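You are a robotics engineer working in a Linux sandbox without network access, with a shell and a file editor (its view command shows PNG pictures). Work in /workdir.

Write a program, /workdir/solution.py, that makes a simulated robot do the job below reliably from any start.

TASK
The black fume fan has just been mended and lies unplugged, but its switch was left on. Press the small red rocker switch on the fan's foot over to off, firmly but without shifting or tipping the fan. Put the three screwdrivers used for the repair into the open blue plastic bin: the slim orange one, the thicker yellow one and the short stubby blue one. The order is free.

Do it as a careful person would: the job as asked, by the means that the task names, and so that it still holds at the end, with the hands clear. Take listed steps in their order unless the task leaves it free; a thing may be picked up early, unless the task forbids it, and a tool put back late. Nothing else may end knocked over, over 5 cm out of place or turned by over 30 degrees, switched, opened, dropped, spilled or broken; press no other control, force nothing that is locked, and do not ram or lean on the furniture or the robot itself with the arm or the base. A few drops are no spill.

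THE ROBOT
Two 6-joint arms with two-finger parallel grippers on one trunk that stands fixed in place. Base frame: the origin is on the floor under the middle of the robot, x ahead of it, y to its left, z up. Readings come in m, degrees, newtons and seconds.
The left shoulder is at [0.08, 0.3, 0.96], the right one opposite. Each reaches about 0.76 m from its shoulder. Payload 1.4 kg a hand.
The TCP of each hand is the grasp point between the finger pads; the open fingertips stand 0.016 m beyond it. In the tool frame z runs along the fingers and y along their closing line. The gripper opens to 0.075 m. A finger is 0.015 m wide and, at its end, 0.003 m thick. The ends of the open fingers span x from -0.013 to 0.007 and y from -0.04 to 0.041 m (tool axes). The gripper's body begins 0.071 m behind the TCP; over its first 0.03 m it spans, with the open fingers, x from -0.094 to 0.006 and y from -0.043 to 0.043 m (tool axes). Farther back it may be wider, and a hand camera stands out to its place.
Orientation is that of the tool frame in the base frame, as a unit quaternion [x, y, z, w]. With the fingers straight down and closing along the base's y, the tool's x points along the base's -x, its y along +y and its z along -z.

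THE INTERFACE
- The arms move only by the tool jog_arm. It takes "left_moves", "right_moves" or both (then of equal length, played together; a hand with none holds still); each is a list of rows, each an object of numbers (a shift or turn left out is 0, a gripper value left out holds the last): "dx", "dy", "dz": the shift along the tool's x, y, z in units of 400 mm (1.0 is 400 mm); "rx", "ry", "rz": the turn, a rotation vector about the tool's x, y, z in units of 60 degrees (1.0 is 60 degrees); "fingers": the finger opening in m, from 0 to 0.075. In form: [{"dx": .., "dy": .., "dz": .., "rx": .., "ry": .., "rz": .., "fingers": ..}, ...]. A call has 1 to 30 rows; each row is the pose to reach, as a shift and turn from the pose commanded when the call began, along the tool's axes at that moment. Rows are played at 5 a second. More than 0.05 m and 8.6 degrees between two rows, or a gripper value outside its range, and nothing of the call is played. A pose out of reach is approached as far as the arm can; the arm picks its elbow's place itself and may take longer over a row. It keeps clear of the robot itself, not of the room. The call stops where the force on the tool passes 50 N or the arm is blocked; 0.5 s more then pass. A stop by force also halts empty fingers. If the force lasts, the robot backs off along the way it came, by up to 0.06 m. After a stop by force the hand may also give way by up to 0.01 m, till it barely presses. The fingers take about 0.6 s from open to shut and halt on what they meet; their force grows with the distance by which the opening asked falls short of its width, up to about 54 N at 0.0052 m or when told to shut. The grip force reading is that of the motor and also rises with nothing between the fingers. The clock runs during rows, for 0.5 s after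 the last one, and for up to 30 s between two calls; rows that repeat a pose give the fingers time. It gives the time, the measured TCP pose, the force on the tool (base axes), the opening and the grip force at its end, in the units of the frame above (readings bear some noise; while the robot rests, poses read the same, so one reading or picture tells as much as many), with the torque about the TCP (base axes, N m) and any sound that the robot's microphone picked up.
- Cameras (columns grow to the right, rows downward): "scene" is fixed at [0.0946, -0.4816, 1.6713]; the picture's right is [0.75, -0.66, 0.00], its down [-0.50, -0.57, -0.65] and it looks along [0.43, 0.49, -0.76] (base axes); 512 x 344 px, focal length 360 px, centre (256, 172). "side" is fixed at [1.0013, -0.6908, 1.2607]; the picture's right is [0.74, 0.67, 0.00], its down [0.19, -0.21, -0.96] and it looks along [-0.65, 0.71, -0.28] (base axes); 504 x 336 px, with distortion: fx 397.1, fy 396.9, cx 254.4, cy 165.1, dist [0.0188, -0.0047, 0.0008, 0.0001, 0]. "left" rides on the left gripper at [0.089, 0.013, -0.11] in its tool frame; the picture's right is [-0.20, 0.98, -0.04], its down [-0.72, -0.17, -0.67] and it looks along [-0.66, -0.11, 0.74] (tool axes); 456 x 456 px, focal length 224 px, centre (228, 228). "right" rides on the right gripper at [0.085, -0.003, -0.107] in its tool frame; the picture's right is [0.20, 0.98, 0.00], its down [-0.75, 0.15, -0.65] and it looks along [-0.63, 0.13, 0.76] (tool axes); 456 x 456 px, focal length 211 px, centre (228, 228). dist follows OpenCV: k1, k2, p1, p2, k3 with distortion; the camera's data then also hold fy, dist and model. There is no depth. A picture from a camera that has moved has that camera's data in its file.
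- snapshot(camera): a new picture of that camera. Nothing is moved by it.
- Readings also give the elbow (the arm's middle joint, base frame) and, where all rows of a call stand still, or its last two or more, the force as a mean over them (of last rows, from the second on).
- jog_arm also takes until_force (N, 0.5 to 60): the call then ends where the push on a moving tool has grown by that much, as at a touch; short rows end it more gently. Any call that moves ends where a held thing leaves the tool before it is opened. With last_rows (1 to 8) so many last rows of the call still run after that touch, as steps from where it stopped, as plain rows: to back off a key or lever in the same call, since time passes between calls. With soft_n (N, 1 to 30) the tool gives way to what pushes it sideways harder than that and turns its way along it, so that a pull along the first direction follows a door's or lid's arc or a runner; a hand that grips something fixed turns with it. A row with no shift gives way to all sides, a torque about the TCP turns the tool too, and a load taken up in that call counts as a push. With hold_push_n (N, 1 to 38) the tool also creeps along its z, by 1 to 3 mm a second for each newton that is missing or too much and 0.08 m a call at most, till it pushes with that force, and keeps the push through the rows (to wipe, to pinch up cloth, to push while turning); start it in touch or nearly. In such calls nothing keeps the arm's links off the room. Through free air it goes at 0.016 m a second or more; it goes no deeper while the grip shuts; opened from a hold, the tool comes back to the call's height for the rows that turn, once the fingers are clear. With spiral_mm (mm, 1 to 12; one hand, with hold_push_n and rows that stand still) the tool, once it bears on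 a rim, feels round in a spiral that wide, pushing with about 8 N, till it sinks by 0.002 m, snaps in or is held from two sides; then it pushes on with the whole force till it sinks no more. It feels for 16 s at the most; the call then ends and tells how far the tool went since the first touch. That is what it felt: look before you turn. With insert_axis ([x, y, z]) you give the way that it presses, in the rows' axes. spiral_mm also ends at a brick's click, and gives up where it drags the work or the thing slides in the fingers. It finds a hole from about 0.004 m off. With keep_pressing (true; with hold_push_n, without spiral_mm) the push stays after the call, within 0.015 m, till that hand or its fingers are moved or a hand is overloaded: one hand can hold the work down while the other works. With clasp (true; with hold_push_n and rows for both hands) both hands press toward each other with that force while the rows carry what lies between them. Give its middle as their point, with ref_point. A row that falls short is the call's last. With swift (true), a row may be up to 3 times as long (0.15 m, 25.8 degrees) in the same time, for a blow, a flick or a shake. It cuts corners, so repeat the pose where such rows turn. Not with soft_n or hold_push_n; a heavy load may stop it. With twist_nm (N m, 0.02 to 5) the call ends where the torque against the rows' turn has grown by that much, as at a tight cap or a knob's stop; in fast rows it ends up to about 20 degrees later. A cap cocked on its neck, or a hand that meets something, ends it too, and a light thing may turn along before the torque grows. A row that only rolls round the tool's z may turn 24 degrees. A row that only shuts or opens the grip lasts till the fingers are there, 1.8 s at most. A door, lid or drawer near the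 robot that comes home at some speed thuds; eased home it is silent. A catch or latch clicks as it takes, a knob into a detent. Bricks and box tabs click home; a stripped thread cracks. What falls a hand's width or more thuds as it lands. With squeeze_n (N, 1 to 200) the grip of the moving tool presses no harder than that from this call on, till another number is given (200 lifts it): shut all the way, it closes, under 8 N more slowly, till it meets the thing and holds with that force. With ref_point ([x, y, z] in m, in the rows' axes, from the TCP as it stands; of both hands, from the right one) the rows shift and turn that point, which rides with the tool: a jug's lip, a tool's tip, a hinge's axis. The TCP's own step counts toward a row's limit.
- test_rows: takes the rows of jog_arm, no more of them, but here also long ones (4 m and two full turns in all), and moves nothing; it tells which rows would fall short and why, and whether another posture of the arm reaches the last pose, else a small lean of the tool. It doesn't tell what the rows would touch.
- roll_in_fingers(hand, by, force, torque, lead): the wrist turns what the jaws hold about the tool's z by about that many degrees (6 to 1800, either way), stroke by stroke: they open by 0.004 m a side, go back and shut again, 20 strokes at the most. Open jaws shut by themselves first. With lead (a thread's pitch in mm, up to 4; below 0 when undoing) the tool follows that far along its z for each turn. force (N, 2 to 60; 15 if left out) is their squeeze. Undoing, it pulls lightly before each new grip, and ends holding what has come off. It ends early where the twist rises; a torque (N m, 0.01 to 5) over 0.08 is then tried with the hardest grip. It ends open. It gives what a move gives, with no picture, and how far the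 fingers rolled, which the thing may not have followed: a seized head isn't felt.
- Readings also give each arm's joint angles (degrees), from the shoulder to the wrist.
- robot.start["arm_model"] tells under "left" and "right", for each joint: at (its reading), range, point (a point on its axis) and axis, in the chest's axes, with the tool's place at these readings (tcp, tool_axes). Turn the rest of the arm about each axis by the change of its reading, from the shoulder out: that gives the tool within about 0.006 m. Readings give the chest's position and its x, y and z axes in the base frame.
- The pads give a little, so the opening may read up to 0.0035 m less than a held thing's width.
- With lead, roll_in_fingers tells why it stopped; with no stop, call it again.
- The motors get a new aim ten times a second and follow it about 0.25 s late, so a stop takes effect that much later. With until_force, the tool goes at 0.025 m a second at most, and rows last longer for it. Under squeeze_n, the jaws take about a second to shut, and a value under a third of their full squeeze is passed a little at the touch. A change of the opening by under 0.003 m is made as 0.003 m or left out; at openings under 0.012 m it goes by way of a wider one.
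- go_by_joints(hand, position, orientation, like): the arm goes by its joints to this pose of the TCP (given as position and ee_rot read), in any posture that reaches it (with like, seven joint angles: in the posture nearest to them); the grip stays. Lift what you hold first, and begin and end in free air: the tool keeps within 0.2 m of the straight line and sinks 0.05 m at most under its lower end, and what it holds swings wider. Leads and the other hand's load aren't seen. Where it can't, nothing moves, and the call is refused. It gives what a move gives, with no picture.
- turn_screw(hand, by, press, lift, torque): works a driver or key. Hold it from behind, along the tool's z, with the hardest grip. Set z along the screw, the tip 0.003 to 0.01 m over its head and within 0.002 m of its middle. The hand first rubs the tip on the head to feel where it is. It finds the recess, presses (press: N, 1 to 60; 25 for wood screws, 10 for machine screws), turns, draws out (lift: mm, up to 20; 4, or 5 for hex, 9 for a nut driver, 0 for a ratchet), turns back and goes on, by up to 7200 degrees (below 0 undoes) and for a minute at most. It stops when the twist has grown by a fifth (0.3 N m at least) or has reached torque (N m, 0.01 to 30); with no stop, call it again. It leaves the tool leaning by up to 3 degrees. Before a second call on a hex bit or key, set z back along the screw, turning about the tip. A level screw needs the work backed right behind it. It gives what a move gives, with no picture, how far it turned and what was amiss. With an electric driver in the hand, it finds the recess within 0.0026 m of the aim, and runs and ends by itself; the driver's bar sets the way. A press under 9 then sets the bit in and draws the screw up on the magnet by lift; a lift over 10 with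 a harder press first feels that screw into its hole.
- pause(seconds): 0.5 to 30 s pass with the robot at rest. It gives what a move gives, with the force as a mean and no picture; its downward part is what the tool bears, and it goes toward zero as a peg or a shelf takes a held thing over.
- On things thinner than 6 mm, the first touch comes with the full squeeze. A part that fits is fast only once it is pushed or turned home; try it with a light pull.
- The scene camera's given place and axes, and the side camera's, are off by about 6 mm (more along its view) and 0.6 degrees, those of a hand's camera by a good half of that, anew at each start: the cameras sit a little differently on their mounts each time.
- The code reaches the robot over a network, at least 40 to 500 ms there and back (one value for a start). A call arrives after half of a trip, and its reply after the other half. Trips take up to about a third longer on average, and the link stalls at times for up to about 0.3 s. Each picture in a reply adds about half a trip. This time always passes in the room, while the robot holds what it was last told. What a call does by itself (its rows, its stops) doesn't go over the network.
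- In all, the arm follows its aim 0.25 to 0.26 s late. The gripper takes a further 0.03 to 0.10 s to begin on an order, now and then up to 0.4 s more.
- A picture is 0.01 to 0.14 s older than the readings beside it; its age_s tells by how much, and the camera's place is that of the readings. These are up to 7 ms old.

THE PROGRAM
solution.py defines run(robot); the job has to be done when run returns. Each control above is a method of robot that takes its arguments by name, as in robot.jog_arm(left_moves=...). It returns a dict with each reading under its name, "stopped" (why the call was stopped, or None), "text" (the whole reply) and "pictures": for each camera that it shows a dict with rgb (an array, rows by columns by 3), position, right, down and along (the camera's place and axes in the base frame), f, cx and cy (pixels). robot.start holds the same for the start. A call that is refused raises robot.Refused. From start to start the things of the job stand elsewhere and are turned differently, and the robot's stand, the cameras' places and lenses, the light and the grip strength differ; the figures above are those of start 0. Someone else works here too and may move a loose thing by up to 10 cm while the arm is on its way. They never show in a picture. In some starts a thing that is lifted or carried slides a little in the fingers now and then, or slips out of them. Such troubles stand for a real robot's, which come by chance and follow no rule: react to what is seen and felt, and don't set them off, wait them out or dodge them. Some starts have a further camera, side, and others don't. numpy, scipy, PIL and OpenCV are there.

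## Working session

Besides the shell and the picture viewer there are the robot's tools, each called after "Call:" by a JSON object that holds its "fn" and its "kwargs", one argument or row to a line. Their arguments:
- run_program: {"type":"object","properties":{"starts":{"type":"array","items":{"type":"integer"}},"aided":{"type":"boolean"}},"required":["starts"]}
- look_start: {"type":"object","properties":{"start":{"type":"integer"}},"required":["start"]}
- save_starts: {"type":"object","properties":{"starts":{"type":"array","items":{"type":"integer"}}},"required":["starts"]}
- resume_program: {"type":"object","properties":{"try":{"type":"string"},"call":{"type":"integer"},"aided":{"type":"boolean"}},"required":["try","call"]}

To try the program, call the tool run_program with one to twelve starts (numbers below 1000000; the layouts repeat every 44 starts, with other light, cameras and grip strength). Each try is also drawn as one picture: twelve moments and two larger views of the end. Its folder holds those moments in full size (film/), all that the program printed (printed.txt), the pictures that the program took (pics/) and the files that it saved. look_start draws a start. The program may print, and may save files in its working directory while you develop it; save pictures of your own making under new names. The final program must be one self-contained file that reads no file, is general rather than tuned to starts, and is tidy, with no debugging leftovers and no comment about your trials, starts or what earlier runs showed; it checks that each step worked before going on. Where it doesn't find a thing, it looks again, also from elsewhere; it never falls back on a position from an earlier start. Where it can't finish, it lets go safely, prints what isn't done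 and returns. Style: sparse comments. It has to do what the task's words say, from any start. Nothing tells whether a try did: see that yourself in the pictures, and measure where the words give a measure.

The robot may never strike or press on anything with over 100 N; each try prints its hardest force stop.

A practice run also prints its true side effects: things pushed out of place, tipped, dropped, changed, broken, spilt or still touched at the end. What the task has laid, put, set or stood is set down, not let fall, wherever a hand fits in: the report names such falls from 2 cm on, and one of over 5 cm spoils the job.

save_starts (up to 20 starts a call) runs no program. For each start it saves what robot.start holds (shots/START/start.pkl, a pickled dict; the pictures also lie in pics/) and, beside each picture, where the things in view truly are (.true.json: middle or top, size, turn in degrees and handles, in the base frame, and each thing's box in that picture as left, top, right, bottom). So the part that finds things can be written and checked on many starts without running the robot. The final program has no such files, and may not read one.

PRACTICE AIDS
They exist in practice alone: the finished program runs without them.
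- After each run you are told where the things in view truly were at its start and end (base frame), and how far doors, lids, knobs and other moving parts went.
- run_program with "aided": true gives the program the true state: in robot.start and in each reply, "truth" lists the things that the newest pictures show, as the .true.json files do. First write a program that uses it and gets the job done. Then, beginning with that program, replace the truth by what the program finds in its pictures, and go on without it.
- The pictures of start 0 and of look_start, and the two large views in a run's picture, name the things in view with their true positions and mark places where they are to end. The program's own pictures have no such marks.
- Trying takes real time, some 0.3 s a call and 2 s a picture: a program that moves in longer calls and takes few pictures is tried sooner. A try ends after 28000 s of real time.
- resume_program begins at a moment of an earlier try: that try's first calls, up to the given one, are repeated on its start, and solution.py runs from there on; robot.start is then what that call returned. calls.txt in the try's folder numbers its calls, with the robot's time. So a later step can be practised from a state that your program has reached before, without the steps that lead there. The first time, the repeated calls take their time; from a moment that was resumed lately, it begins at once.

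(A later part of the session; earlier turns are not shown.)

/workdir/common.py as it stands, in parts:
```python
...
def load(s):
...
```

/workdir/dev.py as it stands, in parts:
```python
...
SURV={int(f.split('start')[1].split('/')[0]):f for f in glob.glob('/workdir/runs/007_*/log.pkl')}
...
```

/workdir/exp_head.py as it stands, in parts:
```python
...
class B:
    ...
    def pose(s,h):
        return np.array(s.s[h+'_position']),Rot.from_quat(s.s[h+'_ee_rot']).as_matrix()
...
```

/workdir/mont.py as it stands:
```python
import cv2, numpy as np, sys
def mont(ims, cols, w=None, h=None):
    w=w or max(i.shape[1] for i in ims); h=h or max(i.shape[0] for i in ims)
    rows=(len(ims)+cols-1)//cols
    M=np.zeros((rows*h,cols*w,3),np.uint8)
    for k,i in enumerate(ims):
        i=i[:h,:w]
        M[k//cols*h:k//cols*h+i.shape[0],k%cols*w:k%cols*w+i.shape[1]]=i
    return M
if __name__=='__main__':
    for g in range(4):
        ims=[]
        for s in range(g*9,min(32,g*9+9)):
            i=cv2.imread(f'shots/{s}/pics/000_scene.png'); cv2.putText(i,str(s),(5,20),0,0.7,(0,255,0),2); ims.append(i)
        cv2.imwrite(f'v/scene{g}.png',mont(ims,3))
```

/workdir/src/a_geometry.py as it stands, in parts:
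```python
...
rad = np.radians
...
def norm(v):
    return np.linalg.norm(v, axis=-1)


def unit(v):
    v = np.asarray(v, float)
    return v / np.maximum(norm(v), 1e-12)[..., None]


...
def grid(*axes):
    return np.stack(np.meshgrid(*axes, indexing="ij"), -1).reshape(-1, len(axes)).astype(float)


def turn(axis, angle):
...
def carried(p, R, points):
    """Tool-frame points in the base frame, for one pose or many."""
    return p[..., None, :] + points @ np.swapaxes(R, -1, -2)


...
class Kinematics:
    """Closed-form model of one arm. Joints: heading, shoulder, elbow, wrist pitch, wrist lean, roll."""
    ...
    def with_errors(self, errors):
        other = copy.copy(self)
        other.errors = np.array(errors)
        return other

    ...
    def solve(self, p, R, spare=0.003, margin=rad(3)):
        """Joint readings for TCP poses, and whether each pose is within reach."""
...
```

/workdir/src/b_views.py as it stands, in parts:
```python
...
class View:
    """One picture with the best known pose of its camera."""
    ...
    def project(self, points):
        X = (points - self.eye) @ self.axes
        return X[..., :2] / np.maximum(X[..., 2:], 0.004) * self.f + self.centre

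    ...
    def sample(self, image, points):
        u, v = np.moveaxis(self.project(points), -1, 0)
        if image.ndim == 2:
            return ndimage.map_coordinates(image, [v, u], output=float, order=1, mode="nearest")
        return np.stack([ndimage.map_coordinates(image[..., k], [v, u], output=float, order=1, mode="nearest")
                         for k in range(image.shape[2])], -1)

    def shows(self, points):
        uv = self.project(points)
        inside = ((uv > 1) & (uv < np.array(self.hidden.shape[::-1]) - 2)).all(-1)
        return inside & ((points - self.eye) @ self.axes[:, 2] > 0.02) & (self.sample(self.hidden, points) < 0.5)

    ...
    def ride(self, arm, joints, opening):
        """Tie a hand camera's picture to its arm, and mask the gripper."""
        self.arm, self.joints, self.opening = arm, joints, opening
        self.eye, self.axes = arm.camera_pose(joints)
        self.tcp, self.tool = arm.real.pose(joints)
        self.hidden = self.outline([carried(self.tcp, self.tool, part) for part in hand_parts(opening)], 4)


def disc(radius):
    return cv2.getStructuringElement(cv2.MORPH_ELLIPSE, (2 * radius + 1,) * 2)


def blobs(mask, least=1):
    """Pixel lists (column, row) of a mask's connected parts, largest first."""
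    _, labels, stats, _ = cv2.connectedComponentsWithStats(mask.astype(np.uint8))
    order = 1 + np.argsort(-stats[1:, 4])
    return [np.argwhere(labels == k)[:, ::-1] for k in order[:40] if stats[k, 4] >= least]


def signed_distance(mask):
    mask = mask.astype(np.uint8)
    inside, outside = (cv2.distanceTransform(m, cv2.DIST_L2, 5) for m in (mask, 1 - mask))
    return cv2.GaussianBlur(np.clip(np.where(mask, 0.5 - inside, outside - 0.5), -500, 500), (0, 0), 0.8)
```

```bash
cd /workdir; cat > src/c_calibrate.py <<'E'


# ---------------------------------------------------------------- calibration from the survey pictures

def centre_camera(arm, views):
    """Correct a hand camera's place on its bracket by the outline of the shut fingers."""
    view = views[0]
    light = np.max([v.rgb.max(-1) for v in views], 0).astype(np.float32)
    z = np.arange(-0.046, 0.013, 0.003)
    half = np.interp(z, (-0.0485, -0.013, 0.0156), (0.0215, 0.0065, 0.0013))
    rim = np.vstack([np.c_[0.005 + 0 * z, side * half, z] for side in (1, -1)] + [(0.005, 0, 0.0156)] * 4)
    dark, lit = (np.median(view.sample(light, carried(view.tcp, view.tool, grid([0.005], ys, zs))))
                 for ys, zs in (((-0.008, 0.008), z[:4]), ((-0.024, -0.02, 0.02, 0.024), z[-9:])))
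    distance = signed_distance(light < 0.6 * dark + 0.4 * lit)

    def misfit(shift):
        return np.r_[view.sample(distance, carried(view.tcp, view.tool, rim - shift)), shift / 0.002]

    arm.eye = arm.eye + least_squares(misfit, np.zeros(3), loss="soft_l1", x_scale=0.002, jac="3-point",
                                      bounds=(-0.008, 0.008)).x


def match_features(views):
    """Pairs of view numbers, and the two camera-frame rays of each matched feature."""
    sift, found, pairs, rays = cv2.SIFT_create(1200, contrastThreshold=0.012), {}, [], []
    for k, view in enumerate(views):
        free = 1 - cv2.dilate(view.hidden, disc(5))
        points, marks = sift.detectAndCompute(cv2.cvtColor(view.rgb, cv2.COLOR_RGB2GRAY), free)
        if len(points) > 2:
            found[k] = view.rays(cv2.KeyPoint_convert(points) - 0.25), np.sqrt(marks / marks.sum(1, keepdims=True))
    for i, j in combinations(found, 2):
        if norm(views[i].eye - views[j].eye) < 0.03:
            continue
        gap = np.sqrt(np.maximum(2 - 2 * found[i][1] @ found[j][1].T, 0))
        best, two = gap.argmin(1), np.partition(gap, 1, axis=1)
        a, b = found[i][0], found[j][0][best]
        good = (two[:, 0] < 0.8 * two[:, 1]) & (gap.argmin(0)[best] == np.arange(len(best)))
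        good &= np.abs(epipolar(views[j].eye - views[i].eye, a, b)[0]) < 0.15
        pairs.append(np.tile((i, j), (good.sum(), 1)))
        rays.append(np.stack([a[good] @ views[i].axes, b[good] @ views[j].axes], 1))
    return np.vstack(pairs), np.vstack(rays)


def epipolar(baseline, a, b):
    """The angle by which two rays miss each other, and its slopes by each camera's shift and turn."""
    na, nb = np.cross(baseline, a), np.cross(baseline, b)
    scale = np.hypot(norm(na), norm(nb))[:, None]
    shift, along = np.cross(a, b) / scale, unit(baseline)
    shift = shift - along * (shift * along).sum(-1, keepdims=True)
    return ((na * b / scale).sum(-1), np.c_[-shift, np.cross(nb, a) / scale], np.c_[shift, np.cross(b, na) / scale])


JOINT_SPREAD = rad([0.5, 0.6, 0.6, 1.5, 2.5, 3.0, 2.0])


def calibrate(arms, views):
    """Fit the arms' joint errors and the cameras' poses to matched features; gives the features' places."""
    pairs, rays = match_features(views)
    given = [(view.eye, view.axes) for view in views]
    spread = np.concatenate([JOINT_SPREAD] * len(arms)
                            + [np.repeat((0.0015, 0.004) if view.arm else (0.005, 0.008), 3) for view in views])
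    shared = len(JOINT_SPREAD) * len(arms)

    def poses(x):
        for arm, errors in zip(arms, np.split(x[:shared], len(arms))):
            arm.real = arm.ideal.with_errors(errors)
        eyes, axes = map(np.array, zip(*(v.arm.camera_pose(v.joints) if v.arm else g for v, g in zip(views, given))))
        own = x[shared:].reshape(-1, 6)
        return eyes + own[:, :3], Rot.from_rotvec(own[:, 3:]).as_matrix() @ axes

    x = np.zeros(len(spread))
    eyes, axes = poses(x)
    effect = np.array([np.c_[e - eyes, Rot.from_matrix(a @ axes.transpose(0, 2, 1)).as_rotvec()].ravel() / 1e-4
                       for e, a in map(poses, 1e-4 * np.eye(len(x)))]).T
    rows = np.arange(len(pairs))
    for scale in np.r_[np.geomspace(0.05, 0.002, 16), [0.002] * 10]:
        eyes, axes = poses(x)
        a, b = np.einsum("nkij,nkj->kni", axes[pairs], rays)
        baseline = eyes[pairs[:, 1]] - eyes[pairs[:, 0]]
        slopes = np.zeros((len(pairs), len(views), 6))
        miss, slopes[rows, pairs[:, 0]], slopes[rows, pairs[:, 1]] = epipolar(baseline, a, b)
        A = slopes.reshape(len(pairs), -1) @ effect
        weight = 1 / (scale * (1 + (miss / scale / 2) ** 2)) ** 2
        x -= np.linalg.solve(A.T @ (A * weight[:, None]) + np.diag(spread ** -2), A.T @ (weight * miss) + x / spread ** 2)
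    for view, eye, frame in zip(views, *poses(x)):
        view.eye, view.axes = eye, frame
    cosine = (a * b).sum(1)
    depth = ((baseline * a).sum(1) - cosine * (baseline * b).sum(1)) / (1 - cosine ** 2 + 1e-9)
    return (eyes[pairs[:, 0]] + depth[:, None] * a)[(np.abs(miss) < 0.004) & (depth > 0) & (cosine < 0.99)]


def bench_height(points):
    near = points[(points[:, 0] > 0.35) & (points[:, 0] < 1.05) & (np.abs(points[:, 1]) < 0.65), 2]
    heights = np.arange(0.6, 1.0, 0.0005)
    votes = np.exp(-0.5 * ((near - heights[:, None]) / 0.004) ** 2).sum(1)
    return heights[votes.argmax()], votes.max()
E
cat > src/e_robot.py <<'E'


# ---------------------------------------------------------------- the robot

class Arm:
    def __init__(self, name, start):
        self.name, self.side = name, 1 if name == "left" else -1
        self.ideal = self.real = Kinematics(start["arm_model"][name], np.array(start["chest position"]))
        self.read(start)
        self.aim = self.joints

    def read(self, reply):
        self.pose = np.array(reply[f"{self.name}_position"]), Rot.from_quat(reply[f"{self.name}_ee_rot"]).as_matrix()
        self.joints = self.ideal.solve(*self.pose)[0]
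        self.opening = reply[f"{self.name}_grip_width"]
        self.force = np.array(reply.get(f"{self.name}_mean force", reply[f"{self.name}_ft_force"]))

    def mount_camera(self, view):
        p, R = self.pose
        self.eye, self.lens = (view.eye - p) @ R, R.T @ view.axes

    def camera_pose(self, joints):
        p, R = self.real.pose(joints)
        return p + R @ self.eye, R @ self.lens
E
cat >> dev.py <<'E'
def survey(f,cal=True):
    L=pickle.load(open(f,'rb')); st=L[0][1]
    arms={h:Arm(h,st) for h in('left','right')}
    for h in arms: arms[h].mount_camera(View(st['pictures'][h]))
    V=[]
    for t,r in L:
        if t=='snap':
            (h,p),=r['pictures'].items(); v=View(p); v.name=h
            if h in arms: a=arms[h]; a.read(r); v.ride(a,a.joints,a.opening)
            V.append(v)
    for a in arms.values():
        e=a.eye; centre_camera(a,[v for v in V if v.arm is a]); a.shift=a.eye-e
    for v in V:
        if v.arm: v.ride(v.arm,v.joints,v.opening)
    T={t['name']:t for _,r in L for t in r['truth']}
    X=calibrate(list(arms.values()),V) if cal else None
    return arms,V,T,X
E
cat > t1.py <<'E'
import dev
from dev import *
def sw(V,T):
    P=np.array(T['fume fan switch']['centre']); A=np.zeros((3,3)); b=np.zeros(3); n=0
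    for v in V:
        if not v.arm or not v.shows(P[None])[0]: continue
        B=blobs((v.log[...,0]-v.log[...,1]>.9)&(v.rgb[...,0]>50),6); 
        if not B: continue
        c=np.array([x.mean(0) for x in B]); k=norm(c-v.project(P)).argmin()
        if norm(c[k]-v.project(P))<8: r=v.rays(c[k]); M=(np.eye(3)-np.outer(r,r))/norm(P-v.eye)**2; A+=M; b+=M@v.eye; n+=1
    return (np.linalg.solve(A,b)-P)*1e3
if __name__=='__main__':
  S={s:survey(SURV[s],False) for s in sorted(SURV)}
  MM={s:match_features(S[s][1]) for s in S}
  for js in [[0.5, 0.6, 0.6, 1.5, 2.5, 3.0, 2.0],[.3,.3,.3,.3,2.5,3,3],[.3,.3,.3,3,2.5,3,.01],[1,1,1,2,2.5,3,.01],[1.5,1.5,1.5,2,2.5,3,2]]:
    dev.JOINT_SPREAD=rad(js); E=[]
    for s in S:
        arms,V,T,_=copy.deepcopy(S[s]); dev.match_features=lambda v:MM[s]
        X=calibrate(list(arms.values()),V); z,n=bench_height(X); e=np.r_[(z-T['knob bin']['foot_top_z'][0])*1e3,sw(V,T)]; E.append(e)
        if js[0]==.5: print(s,len(MM[s][0]),round(n),e,*[np.degrees(a.real.errors) for a in arms.values()],*[a.shift*1e3 for a in arms.values()])
    print(js,np.mean(E,0),np.std(E,0))
E
time python3 t1.py
```

```text
1 1174 159 [-5.  -4.9  3.6 -3. ] [0.5 1.  0.8 0.3 1.2 1.6 0.9] [ 0.5  0.2  0.2  1.3  1.8 -4.3  0.6] [-0.9  1.2  0.4] [-5.3 -0.1 -2.7]
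2 2959 937 [-7.5  2.  -0.8 -9.3] [-0.8  0.7  0.  -0.9 -1.3  0.7 -0. ] [ 0.3  0.7  0.2  0.3  1.3 -1.4  0.3] [-2.9  2.  -0.9] [-3.5  1.4 -4. ]
5 1782 299 [-3.  -2.3 -6.3 -4.5] [-1.6 -0.3  0.4 -0.4 -0.1 -0.6 -2.1] [-0.8  1.4  0.5 -0.4  0.5 -1.1  3. ] [1.6 0.8 1.1] [-7.9  1.6 -1.1]
6 2067 431 [-6.   2.   7.8 -6.1] [-0.7  0.3  0.4 -0.4 -3.8  2.5 -0. ] [ 0.3  0.4 -0.1 -0.1 -1.   0.9 -0.4] [2.4 3.1 0.2] [-3.9  1.6 -1.3]
8 1241 125 [-1.5 -1.5  4.9 -5. ] [ 1.   0.9 -0.1 -0.6  1.2 -0.2  2.7] [ 0.3  0.3 -0.1  1.3 -0.6  2.8 -2.6] [-0.5  0.2 -0.5] [-2.9 -4.2 -1.8]
9 2585 426 [-2.5  9.9  3.1 -1.4] [ 0.7  0.9 -0.3 -1.3 -0.1 -1.8  0.8] [ 0.9 -0.7 -0.5  1.   1.5  2.5 -3.1] [-0.9  0.6 -1.7] [ 0.8  0.4 -1.2]
10 1810 284 [-2.5  2.3 -0.4 -3.8] [-0.3  1.  -0.1 -0.3 -1.  -3.2 -0.2] [0.6 0.4 0.1 0.1 1.9 3.8 0. ] [ 2.4 -2.2 -0.4] [ 0.4 -2.8 -1. ]
11 1914 375 [-2.  -5.3 -6.6 -3. ] [-0.9  0.4  0.1  0.6  0.2  2.4 -0.5] [-1.1  0.8  0.3  2.1 -0.4 -1.5  2.7] [1.6 0.2 1.1] [ 3.2 -2.4  0.5]
12 1205 97 [-8.5  0.4  7.3 -8.7] [ 0.9  1.  -0.   1.4  0.4 -1.5  1.1] [ 0.6  0.6 -0.2 -0.2  1.1 -1.1  1.3] [-0.1 -1.4 -2.4] [ 0.9  1.8 -0.6]
14 1912 255 [-6.   1.7 -0.3 -5.4] [-0.2  0.4 -0.2  0.4 -0.8 -0.5  0.9] [ 0.6  0.2  0.3  0.6  1.8 -1.8 -1.1] [-1.5 -2.5 -1.2] [ 1.7  2.4 -0.3]
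16 1767 286 [-7.5 -2.4  0.9 -7. ] [-0.2  0.7  0.4 -0.4 -1.  -2.2  1.2] [-0.1  0.7  0.5 -0.1  0.4 -1.5  1.5] [-1.6 -1.2 -0.8] [ 1.  -0.8 -0.8]
24 2305 491 [-4.  -2.2 -1.2 -1.5] [ 0.6  0.5  0.1 -0.2  2.4 -0.2  0.1] [0.5 0.4 0.1 0.5 2.5 1.6 0.4] [1.  2.4 0.7] [1.4 0.7 0.4]
[0.5, 0.6, 0.6, 1.5, 2.5, 3.0, 2.0] [-4.7 -0.   1.  -4.9] [2.3 3.9 4.4 2.5]
[0.3, 0.3, 0.3, 0.3, 2.5, 3, 3] [-2.4 -1.5  1.1 -2.8] [2.6 4.6 4.2 2.9]
[0.3, 0.3, 0.3, 3, 2.5, 3, 0.01] [-2.6 -1.7  0.7 -3. ] [2.6 5.3 5.1 2.8]
[1, 1, 1, 2, 2.5, 3, 0.01] [-5.8 -0.   1.1 -5.9] [3.2 3.8 6.7 3.3]
[1.5, 1.5, 1.5, 2, 2.5, 3, 2] [-6.3  0.6  1.5 -6.6] [2.7 3.5 6.1 3.1]
real	0m23.258s
user	0m37.980s
sys	0m1.992s
```

```bash
cd /workdir && ls && wc -l src/*.py && cat src/a_geometry.py src/b_views.py
```

```text
ba.py
ba2.py
common.py
dev.py
exp_head.py
kin.py
mont.py
pics
runs
shots
solution.py
src
start0
t1.py
tab.py
v
  148 src/a_geometry.py
   88 src/b_views.py
   96 src/c_calibrate.py
   24 src/e_robot.py
  356 total
"""Switch the fume fan off and put the three screwdrivers into the blue bin."""
import copy
from dataclasses import dataclass, field
from itertools import combinations, product

import cv2
import numpy as np
from scipy import ndimage
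from scipy.optimize import least_squares
from scipy.spatial.transform import Rotation as Rot

rad = np.radians
UP = np.array([0.0, 0.0, 1.0])


class Failed(Exception):
    """A step could not be carried out."""


# ---------------------------------------------------------------- geometry

def norm(v):
    return np.linalg.norm(v, axis=-1)


def unit(v):
    v = np.asarray(v, float)
    return v / np.maximum(norm(v), 1e-12)[..., None]


def wrap(angle):
    return (angle + np.pi) % (2 * np.pi) - np.pi


def level(angle):
    """Horizontal unit vector with this heading."""
    angle = np.asarray(angle, float)
    return np.stack([np.cos(angle), np.sin(angle), 0 * angle], -1)


def bearing(v):
    return np.arctan2(v[..., 1], v[..., 0])


def grid(*axes):
    return np.stack(np.meshgrid(*axes, indexing="ij"), -1).reshape(-1, len(axes)).astype(float)


def turn(axis, angle):
    angle = np.asarray(angle, float)
    i, j = (axis + 1) % 3, (axis + 2) % 3
    R = np.zeros(angle.shape + (3, 3))
    R[..., axis, axis] = 1
    R[..., i, i] = R[..., j, j] = np.cos(angle)
    R[..., j, i] = np.sin(angle)
    R[..., i, j] = -np.sin(angle)
    return R


def tool_frame(heading, pitch=0.0, lean=0.0):
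    """Fingers down with the camera behind them, then pitched forward and leant to the left."""
    return turn(2, heading) @ turn(0, lean) @ turn(1, np.pi - np.asarray(pitch))


def carried(p, R, points):
    """Tool-frame points in the base frame, for one pose or many."""
    return p[..., None, :] + points @ np.swapaxes(R, -1, -2)


@dataclass
class Box:
    """An upright box: the middle of its underside, its heading and its length, width and height."""
    foot: np.ndarray
    yaw: float
    size: np.ndarray

    def point(self, shares):
        return self.foot + (np.asarray(shares) * self.size) @ turn(2, self.yaw).T

    def corners(self):
        return self.point(grid((-0.5, 0.5), (-0.5, 0.5), (0, 1)))

    def local(self, points):
        return (points - self.foot) @ turn(2, self.yaw)

    def distance(self, points):
        half = np.asarray(self.size) / 2
        d = np.abs(self.local(points) - UP * half[2]) - half
        return norm(np.maximum(d, 0)) + np.minimum(d.max(-1), 0)


class Kinematics:
    """Closed-form model of one arm. Joints: heading, shoulder, elbow, wrist pitch, wrist lean, roll."""

    def __init__(self, model, chest):
        base, shoulder, _, elbow, wrist, lean, roll = np.array(model["point"]) + chest
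        axes, at = np.array(model["axis"]), rad(model["at"])
        centre = roll + axes[6] * ((lean - roll) @ axes[6])
        self.base = np.array([base[0], base[1], shoulder[2]])
        self.offset = np.hypot(*(shoulder - base)[:2])
        self.upper, self.fore, self.neck = norm(elbow - shoulder), norm(wrist - elbow), norm(centre - wrist)
        self.tool = np.array(model["tool_axes"]) @ (np.array(model["tcp"]) + chest - centre)
        self.straight = at[3] - np.arccos(unit(elbow - shoulder) @ unit(wrist - elbow))
        limits = np.array(model["range"], float)[[0, 1, 3, 4, 5, 6]]
        limits[0] = -100, 100
        limits[4] -= limits[4].mean()
        self.low, self.high = rad(limits).T
        self.errors = np.zeros(7)  # offsets of the six joints, and the hand's droop at the wrist

    def with_errors(self, errors):
        other = copy.copy(self)
        other.errors = np.array(errors)
        return other

    def chain(self, q):
        """Elbow, wrist, TCP and tool axes at these joint readings."""
        q = q + self.errors[:6]
        out = level(q[..., 0])

        def link(length, slope):
            return length * (out * np.sin(slope)[..., None] + UP * np.cos(slope)[..., None])

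        slope = q[..., 1:4].sum(-1)
        elbow = self.base + self.offset * out + link(self.upper, q[..., 1])
        wrist = elbow + link(self.fore, q[..., 1] + q[..., 2] - self.straight)
        R = turn(2, q[..., 0]) @ turn(1, slope + self.errors[6]) @ turn(0, q[..., 4]) @ turn(2, q[..., 5])
        return elbow, wrist, wrist + link(self.neck, slope) + R @ self.tool, R

    def pose(self, q):
        return self.chain(q)[2:]

    def solve(self, p, R, spare=0.003, margin=rad(3)):
        """Joint readings for TCP poses, and whether each pose is within reach."""
        w = p - R @ self.tool - self.base
        heading = bearing(w)
        M = turn(2, -heading) @ R
        slope = np.arctan2(M[..., 0, 2], M[..., 2, 2]) % (2 * np.pi) - self.errors[6]
        r = norm(w[..., :2]) - self.offset - self.neck * np.sin(slope)
        z = w[..., 2] - self.neck * np.cos(slope)
        span = np.hypot(r, z)
        cosine = (span ** 2 - self.upper ** 2 - self.fore ** 2) / (2 * self.upper * self.fore)
        bend = np.arccos(np.clip(cosine, -1, 1))
        shoulder = np.arctan2(r, z) - np.arctan2(self.fore * np.sin(bend), self.upper + self.fore * np.cos(bend))
        elbow = bend + self.straight
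        lean, roll = np.arcsin(np.clip(-M[..., 1, 2], -1, 1)), np.arctan2(M[..., 1, 0], M[..., 1, 1])
        q = np.stack([heading, shoulder, elbow, slope - shoulder - elbow, lean, roll], -1) - self.errors[:6]
        inside = ((q > self.low + margin) & (q < self.high - margin)).all(-1)
        return q, inside & (span < self.upper + self.fore - spare)


# ---------------------------------------------------------------- the hand's shape

def hand_parts(opening):
    """Convex pieces of the gripper, as corner points in the tool frame."""
    finger = np.array([(x, y, z) for z, far, thick in ((0.016, -0.001, 0.003), (-0.046, -0.06, 0.022),
                                                       (-0.062, -0.066, 0.022))
                       for x in (0.007, far) for y in (0, thick)])
    fingers = [(finger + (0, opening / 2, 0)) * (1, side, 1) for side in (1, -1)]
    plate = grid((-0.094, 0.006), (-0.043, 0.043), (-0.06, -0.085))
    motor = np.vstack([level(np.arange(8) * np.pi / 4) * 0.033 + (-0.044, 0, z) for z in (-0.085, -0.19)])
    return fingers + [plate, motor]


# ---------------------------------------------------------------- pictures

class View:
    """One picture with the best known pose of its camera."""

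    def __init__(self, picture):
        self.f, self.centre = picture["f"], np.array([picture["cx"], picture["cy"]]) - 0.5
        self.rgb = np.ascontiguousarray(picture["rgb"], dtype=np.uint8)
        if picture.get("dist") is not None:
            ideal = np.array([[self.f, 0, self.centre[0]], [0, self.f, self.centre[1]], [0, 0, 1]])
            lens = ideal.copy()
            lens[1, 1] = picture.get("fy", self.f)
            self.rgb = cv2.undistort(self.rgb, lens, np.array(picture["dist"], float), None, ideal)
        self.eye = np.array(picture["position"], float)
        self.axes = Rot.from_matrix(np.array([picture[k] for k in ("right", "down", "along")], float).T).as_matrix()
        self.hidden = np.zeros(self.rgb.shape[:2], np.uint8)
        self.log = np.log(cv2.GaussianBlur(self.rgb.astype(np.float32), (0, 0), 0.6) + 10)
        self.arm = self.joints = None

    def project(self, points):
        X = (points - self.eye) @ self.axes
        return X[..., :2] / np.maximum(X[..., 2:], 0.004) * self.f + self.centre

    def rays(self, pixels):
        flat = (np.asarray(pixels, float) - self.centre) / self.f
        return unit(np.concatenate([flat, np.ones_like(flat[..., :1])], -1)) @ self.axes.T

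    def at_height(self, pixels, z):
        rays = self.rays(pixels)
        return self.eye + rays * ((z - self.eye[2]) / np.minimum(rays[..., 2], -1e-3))[..., None]

    def sample(self, image, points):
        u, v = np.moveaxis(self.project(points), -1, 0)
        if image.ndim == 2:
            return ndimage.map_coordinates(image, [v, u], output=float, order=1, mode="nearest")
        return np.stack([ndimage.map_coordinates(image[..., k], [v, u], output=float, order=1, mode="nearest")
                         for k in range(image.shape[2])], -1)

    def shows(self, points):
        uv = self.project(points)
        inside = ((uv > 1) & (uv < np.array(self.hidden.shape[::-1]) - 2)).all(-1)
        return inside & ((points - self.eye) @ self.axes[:, 2] > 0.02) & (self.sample(self.hidden, points) < 0.5)

    def outline(self, parts, grow=0):
        mask = np.zeros_like(self.hidden)
        for points in parts:
            if ((points - self.eye) @ self.axes[:, 2]).max() > 0.02:
                cv2.fillConvexPoly(mask, cv2.convexHull(np.rint(self.project(points)).astype(np.int32)), 1)
        return cv2.dilate(mask, disc(grow))

    def ride(self, arm, joints, opening):
        """Tie a hand camera's picture to its arm, and mask the gripper."""
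        self.arm, self.joints, self.opening = arm, joints, opening
        self.eye, self.axes = arm.camera_pose(joints)
        self.tcp, self.tool = arm.real.pose(joints)
        self.hidden = self.outline([carried(self.tcp, self.tool, part) for part in hand_parts(opening)], 4)


def disc(radius):
    return cv2.getStructuringElement(cv2.MORPH_ELLIPSE, (2 * radius + 1,) * 2)


def blobs(mask, least=1):
    """Pixel lists (column, row) of a mask's connected parts, largest first."""
    _, labels, stats, _ = cv2.connectedComponentsWithStats(mask.astype(np.uint8))
    order = 1 + np.argsort(-stats[1:, 4])
    return [np.argwhere(labels == k)[:, ::-1] for k in order[:40] if stats[k, 4] >= least]


def signed_distance(mask):
    mask = mask.astype(np.uint8)
    inside, outside = (cv2.distanceTransform(m, cv2.DIST_L2, 5) for m in (mask, 1 - mask))
    return cv2.GaussianBlur(np.clip(np.where(mask, 0.5 - inside, outside - 0.5), -500, 500), (0, 0), 0.8)
```

```bash
cd /workdir && cat src/c_calibrate.py src/e_robot.py dev.py exp_head.py common.py; cat solution.py | tail -50
```

```text
# ---------------------------------------------------------------- calibration from the survey pictures

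def centre_camera(arm, views):
    """Correct a hand camera's place on its bracket by the outline of the shut fingers."""
    view = views[0]
    light = np.max([v.rgb.max(-1) for v in views], 0).astype(np.float32)
    z = np.arange(-0.046, 0.013, 0.003)
    half = np.interp(z, (-0.0485, -0.013, 0.0156), (0.0215, 0.0065, 0.0013))
    rim = np.vstack([np.c_[0.005 + 0 * z, side * half, z] for side in (1, -1)] + [(0.005, 0, 0.0156)] * 4)
    dark, lit = (np.median(view.sample(light, carried(view.tcp, view.tool, grid([0.005], ys, zs))))
                 for ys, zs in (((-0.008, 0.008), z[:4]), ((-0.024, -0.02, 0.02, 0.024), z[-9:])))
    distance = signed_distance(light < 0.6 * dark + 0.4 * lit)

    def misfit(shift):
        return np.r_[view.sample(distance, carried(view.tcp, view.tool, rim - shift)), shift / 0.002]

    arm.eye = arm.eye + least_squares(misfit, np.zeros(3), loss="soft_l1", x_scale=0.002, jac="3-point",
                                      bounds=(-0.008, 0.008)).x


def match_features(views):
    """Pairs of view numbers, and the two camera-frame rays of each matched feature."""
    sift, found, pairs, rays = cv2.SIFT_create(1200, contrastThreshold=0.012), {}, [], []
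    for k, view in enumerate(views):
        free = 1 - cv2.dilate(view.hidden, disc(5))
        points, marks = sift.detectAndCompute(cv2.cvtColor(view.rgb, cv2.COLOR_RGB2GRAY), free)
        if len(points) > 2:
            found[k] = view.rays(cv2.KeyPoint_convert(points) - 0.25), np.sqrt(marks / marks.sum(1, keepdims=True))
    for i, j in combinations(found, 2):
        if norm(views[i].eye - views[j].eye) < 0.03:
            continue
        gap = np.sqrt(np.maximum(2 - 2 * found[i][1] @ found[j][1].T, 0))
        best, two = gap.argmin(1), np.partition(gap, 1, axis=1)
        a, b = found[i][0], found[j][0][best]
        good = (two[:, 0] < 0.8 * two[:, 1]) & (gap.argmin(0)[best] == np.arange(len(best)))
        good &= np.abs(epipolar(views[j].eye - views[i].eye, a, b)[0]) < 0.15
        pairs.append(np.tile((i, j), (good.sum(), 1)))
        rays.append(np.stack([a[good] @ views[i].axes, b[good] @ views[j].axes], 1))
    return np.vstack(pairs), np.vstack(rays)


def epipolar(baseline, a, b):
    """The angle by which two rays miss each other, and its slopes by each camera's shift and turn."""
    na, nb = np.cross(baseline, a), np.cross(baseline, b)
    scale = np.hypot(norm(na), norm(nb))[:, None]
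    shift, along = np.cross(a, b) / scale, unit(baseline)
    shift = shift - along * (shift * along).sum(-1, keepdims=True)
    return ((na * b / scale).sum(-1), np.c_[-shift, np.cross(nb, a) / scale], np.c_[shift, np.cross(b, na) / scale])


JOINT_SPREAD = rad([0.5, 0.6, 0.6, 1.5, 2.5, 3.0, 2.0])


def calibrate(arms, views):
    """Fit the arms' joint errors and the cameras' poses to matched features; gives the features' places."""
    pairs, rays = match_features(views)
    given = [(view.eye, view.axes) for view in views]
    spread = np.concatenate([JOINT_SPREAD] * len(arms)
                            + [np.repeat((0.0015, 0.004) if view.arm else (0.005, 0.008), 3) for view in views])
    shared = len(JOINT_SPREAD) * len(arms)

    def poses(x):
        for arm, errors in zip(arms, np.split(x[:shared], len(arms))):
            arm.real = arm.ideal.with_errors(errors)
        eyes, axes = map(np.array, zip(*(v.arm.camera_pose(v.joints) if v.arm else g for v, g in zip(views, given))))
        own = x[shared:].reshape(-1, 6)
        return eyes + own[:, :3], Rot.from_rotvec(own[:, 3:]).as_matrix() @ axes

    x = np.zeros(len(spread))
    eyes, axes = poses(x)
    effect = np.array([np.c_[e - eyes, Rot.from_matrix(a @ axes.transpose(0, 2, 1)).as_rotvec()].ravel() / 1e-4
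                       for e, a in map(poses, 1e-4 * np.eye(len(x)))]).T
    rows = np.arange(len(pairs))
    for scale in np.r_[np.geomspace(0.05, 0.002, 16), [0.002] * 10]:
        eyes, axes = poses(x)
        a, b = np.einsum("nkij,nkj->kni", axes[pairs], rays)
        baseline = eyes[pairs[:, 1]] - eyes[pairs[:, 0]]
        slopes = np.zeros((len(pairs), len(views), 6))
        miss, slopes[rows, pairs[:, 0]], slopes[rows, pairs[:, 1]] = epipolar(baseline, a, b)
        A = slopes.reshape(len(pairs), -1) @ effect
        weight = 1 / (scale * (1 + (miss / scale / 2) ** 2)) ** 2
        x -= np.linalg.solve(A.T @ (A * weight[:, None]) + np.diag(spread ** -2), A.T @ (weight * miss) + x / spread ** 2)
    for view, eye, frame in zip(views, *poses(x)):
        view.eye, view.axes = eye, frame
    cosine = (a * b).sum(1)
    depth = ((baseline * a).sum(1) - cosine * (baseline * b).sum(1)) / (1 - cosine ** 2 + 1e-9)
    return (eyes[pairs[:, 0]] + depth[:, None] * a)[(np.abs(miss) < 0.004) & (depth > 0) & (cosine < 0.99)]


def bench_height(points):
    near = points[(points[:, 0] > 0.35) & (points[:, 0] < 1.05) & (np.abs(points[:, 1]) < 0.65), 2]
    heights = np.arange(0.6, 1.0, 0.0005)
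    votes = np.exp(-0.5 * ((near - heights[:, None]) / 0.004) ** 2).sum(1)
    return heights[votes.argmax()], votes.max()


# ---------------------------------------------------------------- the robot

class Arm:
    def __init__(self, name, start):
        self.name, self.side = name, 1 if name == "left" else -1
        self.ideal = self.real = Kinematics(start["arm_model"][name], np.array(start["chest position"]))
        self.read(start)
        self.aim = self.joints

    def read(self, reply):
        self.pose = np.array(reply[f"{self.name}_position"]), Rot.from_quat(reply[f"{self.name}_ee_rot"]).as_matrix()
        self.joints = self.ideal.solve(*self.pose)[0]
        self.opening = reply[f"{self.name}_grip_width"]
        self.force = np.array(reply.get(f"{self.name}_mean force", reply[f"{self.name}_ft_force"]))

    def mount_camera(self, view):
        p, R = self.pose
        self.eye, self.lens = (view.eye - p) @ R, R.T @ view.axes

    def camera_pose(self, joints):
        p, R = self.real.pose(joints)
        return p + R @ self.eye, R @ self.lens
import glob, pickle, sys, time
from common import load
from mont import mont
exec(''.join(open(f).read() for f in sorted(glob.glob('/workdir/src/*.py'))))
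np.set_printoptions(precision=1,suppress=True,linewidth=200)
SURV={int(f.split('start')[1].split('/')[0]):f for f in glob.glob('/workdir/runs/007_*/log.pkl')}
def rd(r,h): return np.array(r[h+'_position']),Rot.from_quat(r[h+'_ee_rot']).as_matrix()
def show(ims,cols,name='v/a.png',gamma=1):
    M=mont([np.ascontiguousarray(i[...,::-1]) if i.ndim==3 else np.dstack([i]*3) for i in ims],cols)
    cv2.imwrite(name,((M/255.)**gamma*255).astype('uint8'))
def survey(f,cal=True):
    L=pickle.load(open(f,'rb')); st=L[0][1]
    arms={h:Arm(h,st) for h in('left','right')}
    for h in arms: arms[h].mount_camera(View(st['pictures'][h]))
    V=[]
    for t,r in L:
        if t=='snap':
            (h,p),=r['pictures'].items(); v=View(p); v.name=h
            if h in arms: a=arms[h]; a.read(r); v.ride(a,a.joints,a.opening)
            V.append(v)
    for a in arms.values():
        e=a.eye; centre_camera(a,[v for v in V if v.arm is a]); a.shift=a.eye-e
    for v in V:
        if v.arm: v.ride(v.arm,v.joints,v.opening)
    T={t['name']:t for _,r in L for t in r['truth']}
    X=calibrate(list(arms.values()),V) if cal else None
    return arms,V,T,X
import pickle
D=np.radians
np.set_printoptions(precision=4,suppress=True,linewidth=200)
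class B:
    def __init__(s,robot):
        s.r=robot; s.s=dict(robot.start); s.log=[('start',robot.start)]
        s.K={h:Kinematics(robot.start['arm_model'][h],np.array(robot.start['chest position'])) for h in('left','right')}
        s.cmd={h:s.pose(h) for h in s.K}
    def up(s,tag,r):
        s.s.update(r); s.log.append((tag,dict(s.s,cmd=dict(s.cmd)))); return r
    def pose(s,h):
        return np.array(s.s[h+'_position']),Rot.from_quat(s.s[h+'_ee_rot']).as_matrix()
    def rows(s,h,P,Rs,fingers=None):
        p0,R0=s.cmd[h]; out=[]
        for p,R in zip(P,Rs):
            o=dict(zip(('dx','dy','dz','rx','ry','rz'),map(float,np.r_[R0.T@(p-p0)/.4,Rot.from_matrix(R0.T@R).as_rotvec(degrees=True)/60])))
            if fingers is not None: o['fingers']=fingers
            out.append(o)
        s.cmd[h]=(p,R)
        return out
    def go(s,h,p,R,fingers=None,step=0.03,**kw):
        p0,R0=s.cmd[h]; p=np.array(p); w=Rot.from_matrix(R0.T@R).as_rotvec()
        n=min(30,max(1,int(np.ceil(max(np.linalg.norm(p-p0)/step,np.linalg.norm(w)/D(7))))))
        a=np.arange(1,n+1)[:,None]/n
        return s.up('go',s.r.jog_arm(**{h+'_moves':s.rows(h,p0+a*(p-p0),R0@Rot.from_rotvec(a*w).as_matrix(),fingers)},**kw))
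    def gj(s,fingers=None,**tg):
        Q={}
        for h,(p,R) in tg.items():
            K=s.K[h]; q0,_=K.solve(*s.cmd[h]); q1,ok=K.solve(np.array(p),R); Q[h]=(q0,q1)
            if not ok: print('unreachable',p); return None
        for n in range(2,29):
            PP={h:s.K[h].pose(np.r_[np.linspace(*Q[h],n+1),[Q[h][1]]*2]) for h in Q}
            if all(np.linalg.norm(np.diff(P,axis=0),axis=1).max()<.035 and Rot.from_matrix(Rs[:-1].transpose(0,2,1)@Rs[1:]).magnitude().max()<D(7.5) for P,Rs in PP.values()): break
        o=s.up('go',s.r.jog_arm(**{h+'_moves':s.rows(h,P[1:],Rs[1:],fingers) for h,(P,Rs) in PP.items()}))
        if 'short' in o['text'] or o['stopped']: print([l for l in o['text'].split('\n') if 'short' in l or 'stop' in l])
        return o
    def snap(s,c,tag=None):
        return s.up(tag or 'snap',s.r.snapshot(camera=c))
    def save(s):
        pickle.dump(s.log,open('log.pkl','wb'))
import pickle, json, glob, numpy as np
from scipy.spatial.transform import Rotation as Ro
def load(s):
    d=pickle.load(open(f'/workdir/shots/{s}/start.pkl','rb'))
    T={}; K=[]
    for f in glob.glob(f'/workdir/shots/{s}/pics/*.true.json'):
        for t in json.load(open(f))['things']:
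            T[t['name']]=t
            if t['name'].endswith('knob') and not any(k['centre']==t['centre'] for k in K): K.append(t)
    T['knobs']=K
    return d,T
from scipy.optimize import least_squares
import itertools
def camR(p): return np.array([p['right'],p['down'],p['along']],float).T
def obb(t):
    c=np.array(list(itertools.product([-.5,.5],repeat=3)))*t['size']
    return c@Ro.from_euler('z',t['yaw'],degrees=True).as_matrix().T+t['centre']
def true_cam(p,truth):
    ts=[t for t in truth if 'box' in t and 'size' in t and t['name']!='bass neck']
    R0=camR(p); c0=np.array(p['position']); H,W=p['rgb'].shape[:2]
    def res(x):
        R=Ro.from_rotvec(x[3:]).as_matrix()@R0; o=[]
        for t in ts:
            X=(obb(t)-c0-x[:3])@R
            if X[:,2].min()<0.02: o.append(np.zeros(4)); continue
            uv=X[:,:2]/X[:,2:]*p['f']+[p['cx'],p['cy']]
            b=np.array(t['box'],float); ok=(b>0)&(b<[W,H,W,H])
            o.append((np.r_[uv.min(0),uv.max(0)]-b)*ok/(0.4+0.0007*p['f']/X[:,2].min()*(1+t['tilt']/2)))
        return np.r_[np.concatenate(o),x[:3]/.02,x[3:]/.1]
    r=least_squares(res,np.zeros(6),loss='soft_l1')
    sd=np.sqrt(np.diag(np.linalg.inv(r.jac.T@r.jac)))
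    return r.x,sd,np.abs(r.fun).mean(),len(ts)
        s.r=robot; s.s=dict(robot.start); s.log=[('start',robot.start)]
        s.K={h:Kinematics(robot.start['arm_model'][h],np.array(robot.start['chest position'])) for h in('left','right')}
        s.cmd={h:s.pose(h) for h in s.K}
    def up(s,tag,r):
        s.s.update(r); s.log.append((tag,dict(s.s,cmd=dict(s.cmd)))); return r
    def pose(s,h):
        return np.array(s.s[h+'_position']),Rot.from_quat(s.s[h+'_ee_rot']).as_matrix()
    def rows(s,h,P,Rs,fingers=None):
        p0,R0=s.cmd[h]; out=[]
        for p,R in zip(P,Rs):
            o=dict(zip(('dx','dy','dz','rx','ry','rz'),map(float,np.r_[R0.T@(p-p0)/.4,Rot.from_matrix(R0.T@R).as_rotvec(degrees=True)/60])))
            if fingers is not None: o['fingers']=fingers
            out.append(o)
        s.cmd[h]=(p,R)
        return out
    def go(s,h,p,R,fingers=None,step=0.03,**kw):
        p0,R0=s.cmd[h]; p=np.array(p); w=Rot.from_matrix(R0.T@R).as_rotvec()
        n=min(30,max(1,int(np.ceil(max(np.linalg.norm(p-p0)/step,np.linalg.norm(w)/D(7))))))
        a=np.arange(1,n+1)[:,None]/n
        return s.up('go',s.r.jog_arm(**{h+'_moves':s.rows(h,p0+a*(p-p0),R0@Rot.from_rotvec(a*w).as_matrix(),fingers)},**kw))
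    def gj(s,fingers=None,**tg):
        Q={}
        for h,(p,R) in tg.items():
            K=s.K[h]; q0,_=K.solve(*s.cmd[h]); q1,ok=K.solve(np.array(p),R); Q[h]=(q0,q1)
            if not ok: print('unreachable',p); return None
        for n in range(2,29):
            PP={h:s.K[h].pose(np.r_[np.linspace(*Q[h],n+1),[Q[h][1]]*2]) for h in Q}
            if all(np.linalg.norm(np.diff(P,axis=0),axis=1).max()<.035 and Rot.from_matrix(Rs[:-1].transpose(0,2,1)@Rs[1:]).magnitude().max()<D(7.5) for P,Rs in PP.values()): break
        o=s.up('go',s.r.jog_arm(**{h+'_moves':s.rows(h,P[1:],Rs[1:],fingers) for h,(P,Rs) in PP.items()}))
        if 'short' in o['text'] or o['stopped']: print([l for l in o['text'].split('\n') if 'short' in l or 'stop' in l])
        return o
    def snap(s,c,tag=None):
        return s.up(tag or 'snap',s.r.snapshot(camera=c))
    def save(s):
        pickle.dump(s.log,open('log.pkl','wb'))
def P(s,x,y,z,hd,pt,ln=0): return [x,s*y,z],tool_frame(D(s*hd),D(pt),D(s*ln))
PARK=(.27,.36,1.09,0,24); A=(.40,.28,1.12,-10,29); M=(.36,.08,1.12,-10,29); F=(.45,0.0,1.11,-20,37,-14); RL=(.46,.16,1.11,-100,10,33)
def run(robot):
    b=B(robot)
    try:
        b.gj(left=P(1,*PARK),right=P(-1,*PARK),fingers=0)
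        for c in robot.start['pictures']: b.snap(c)
        b.gj(left=P(1,*A),right=P(-1,*M)); b.snap('left'); b.snap('right')
        b.gj(right=P(-1,*F)); b.snap('right')
        b.gj(right=P(-1,*RL)); b.snap('right')
        b.gj(left=P(1,*M),right=P(-1,*A)); b.snap('left'); b.snap('right')
        b.gj(left=P(1,*F)); b.snap('left')
        b.gj(left=P(1,*RL)); b.snap('left')
    finally:
        b.save()
```

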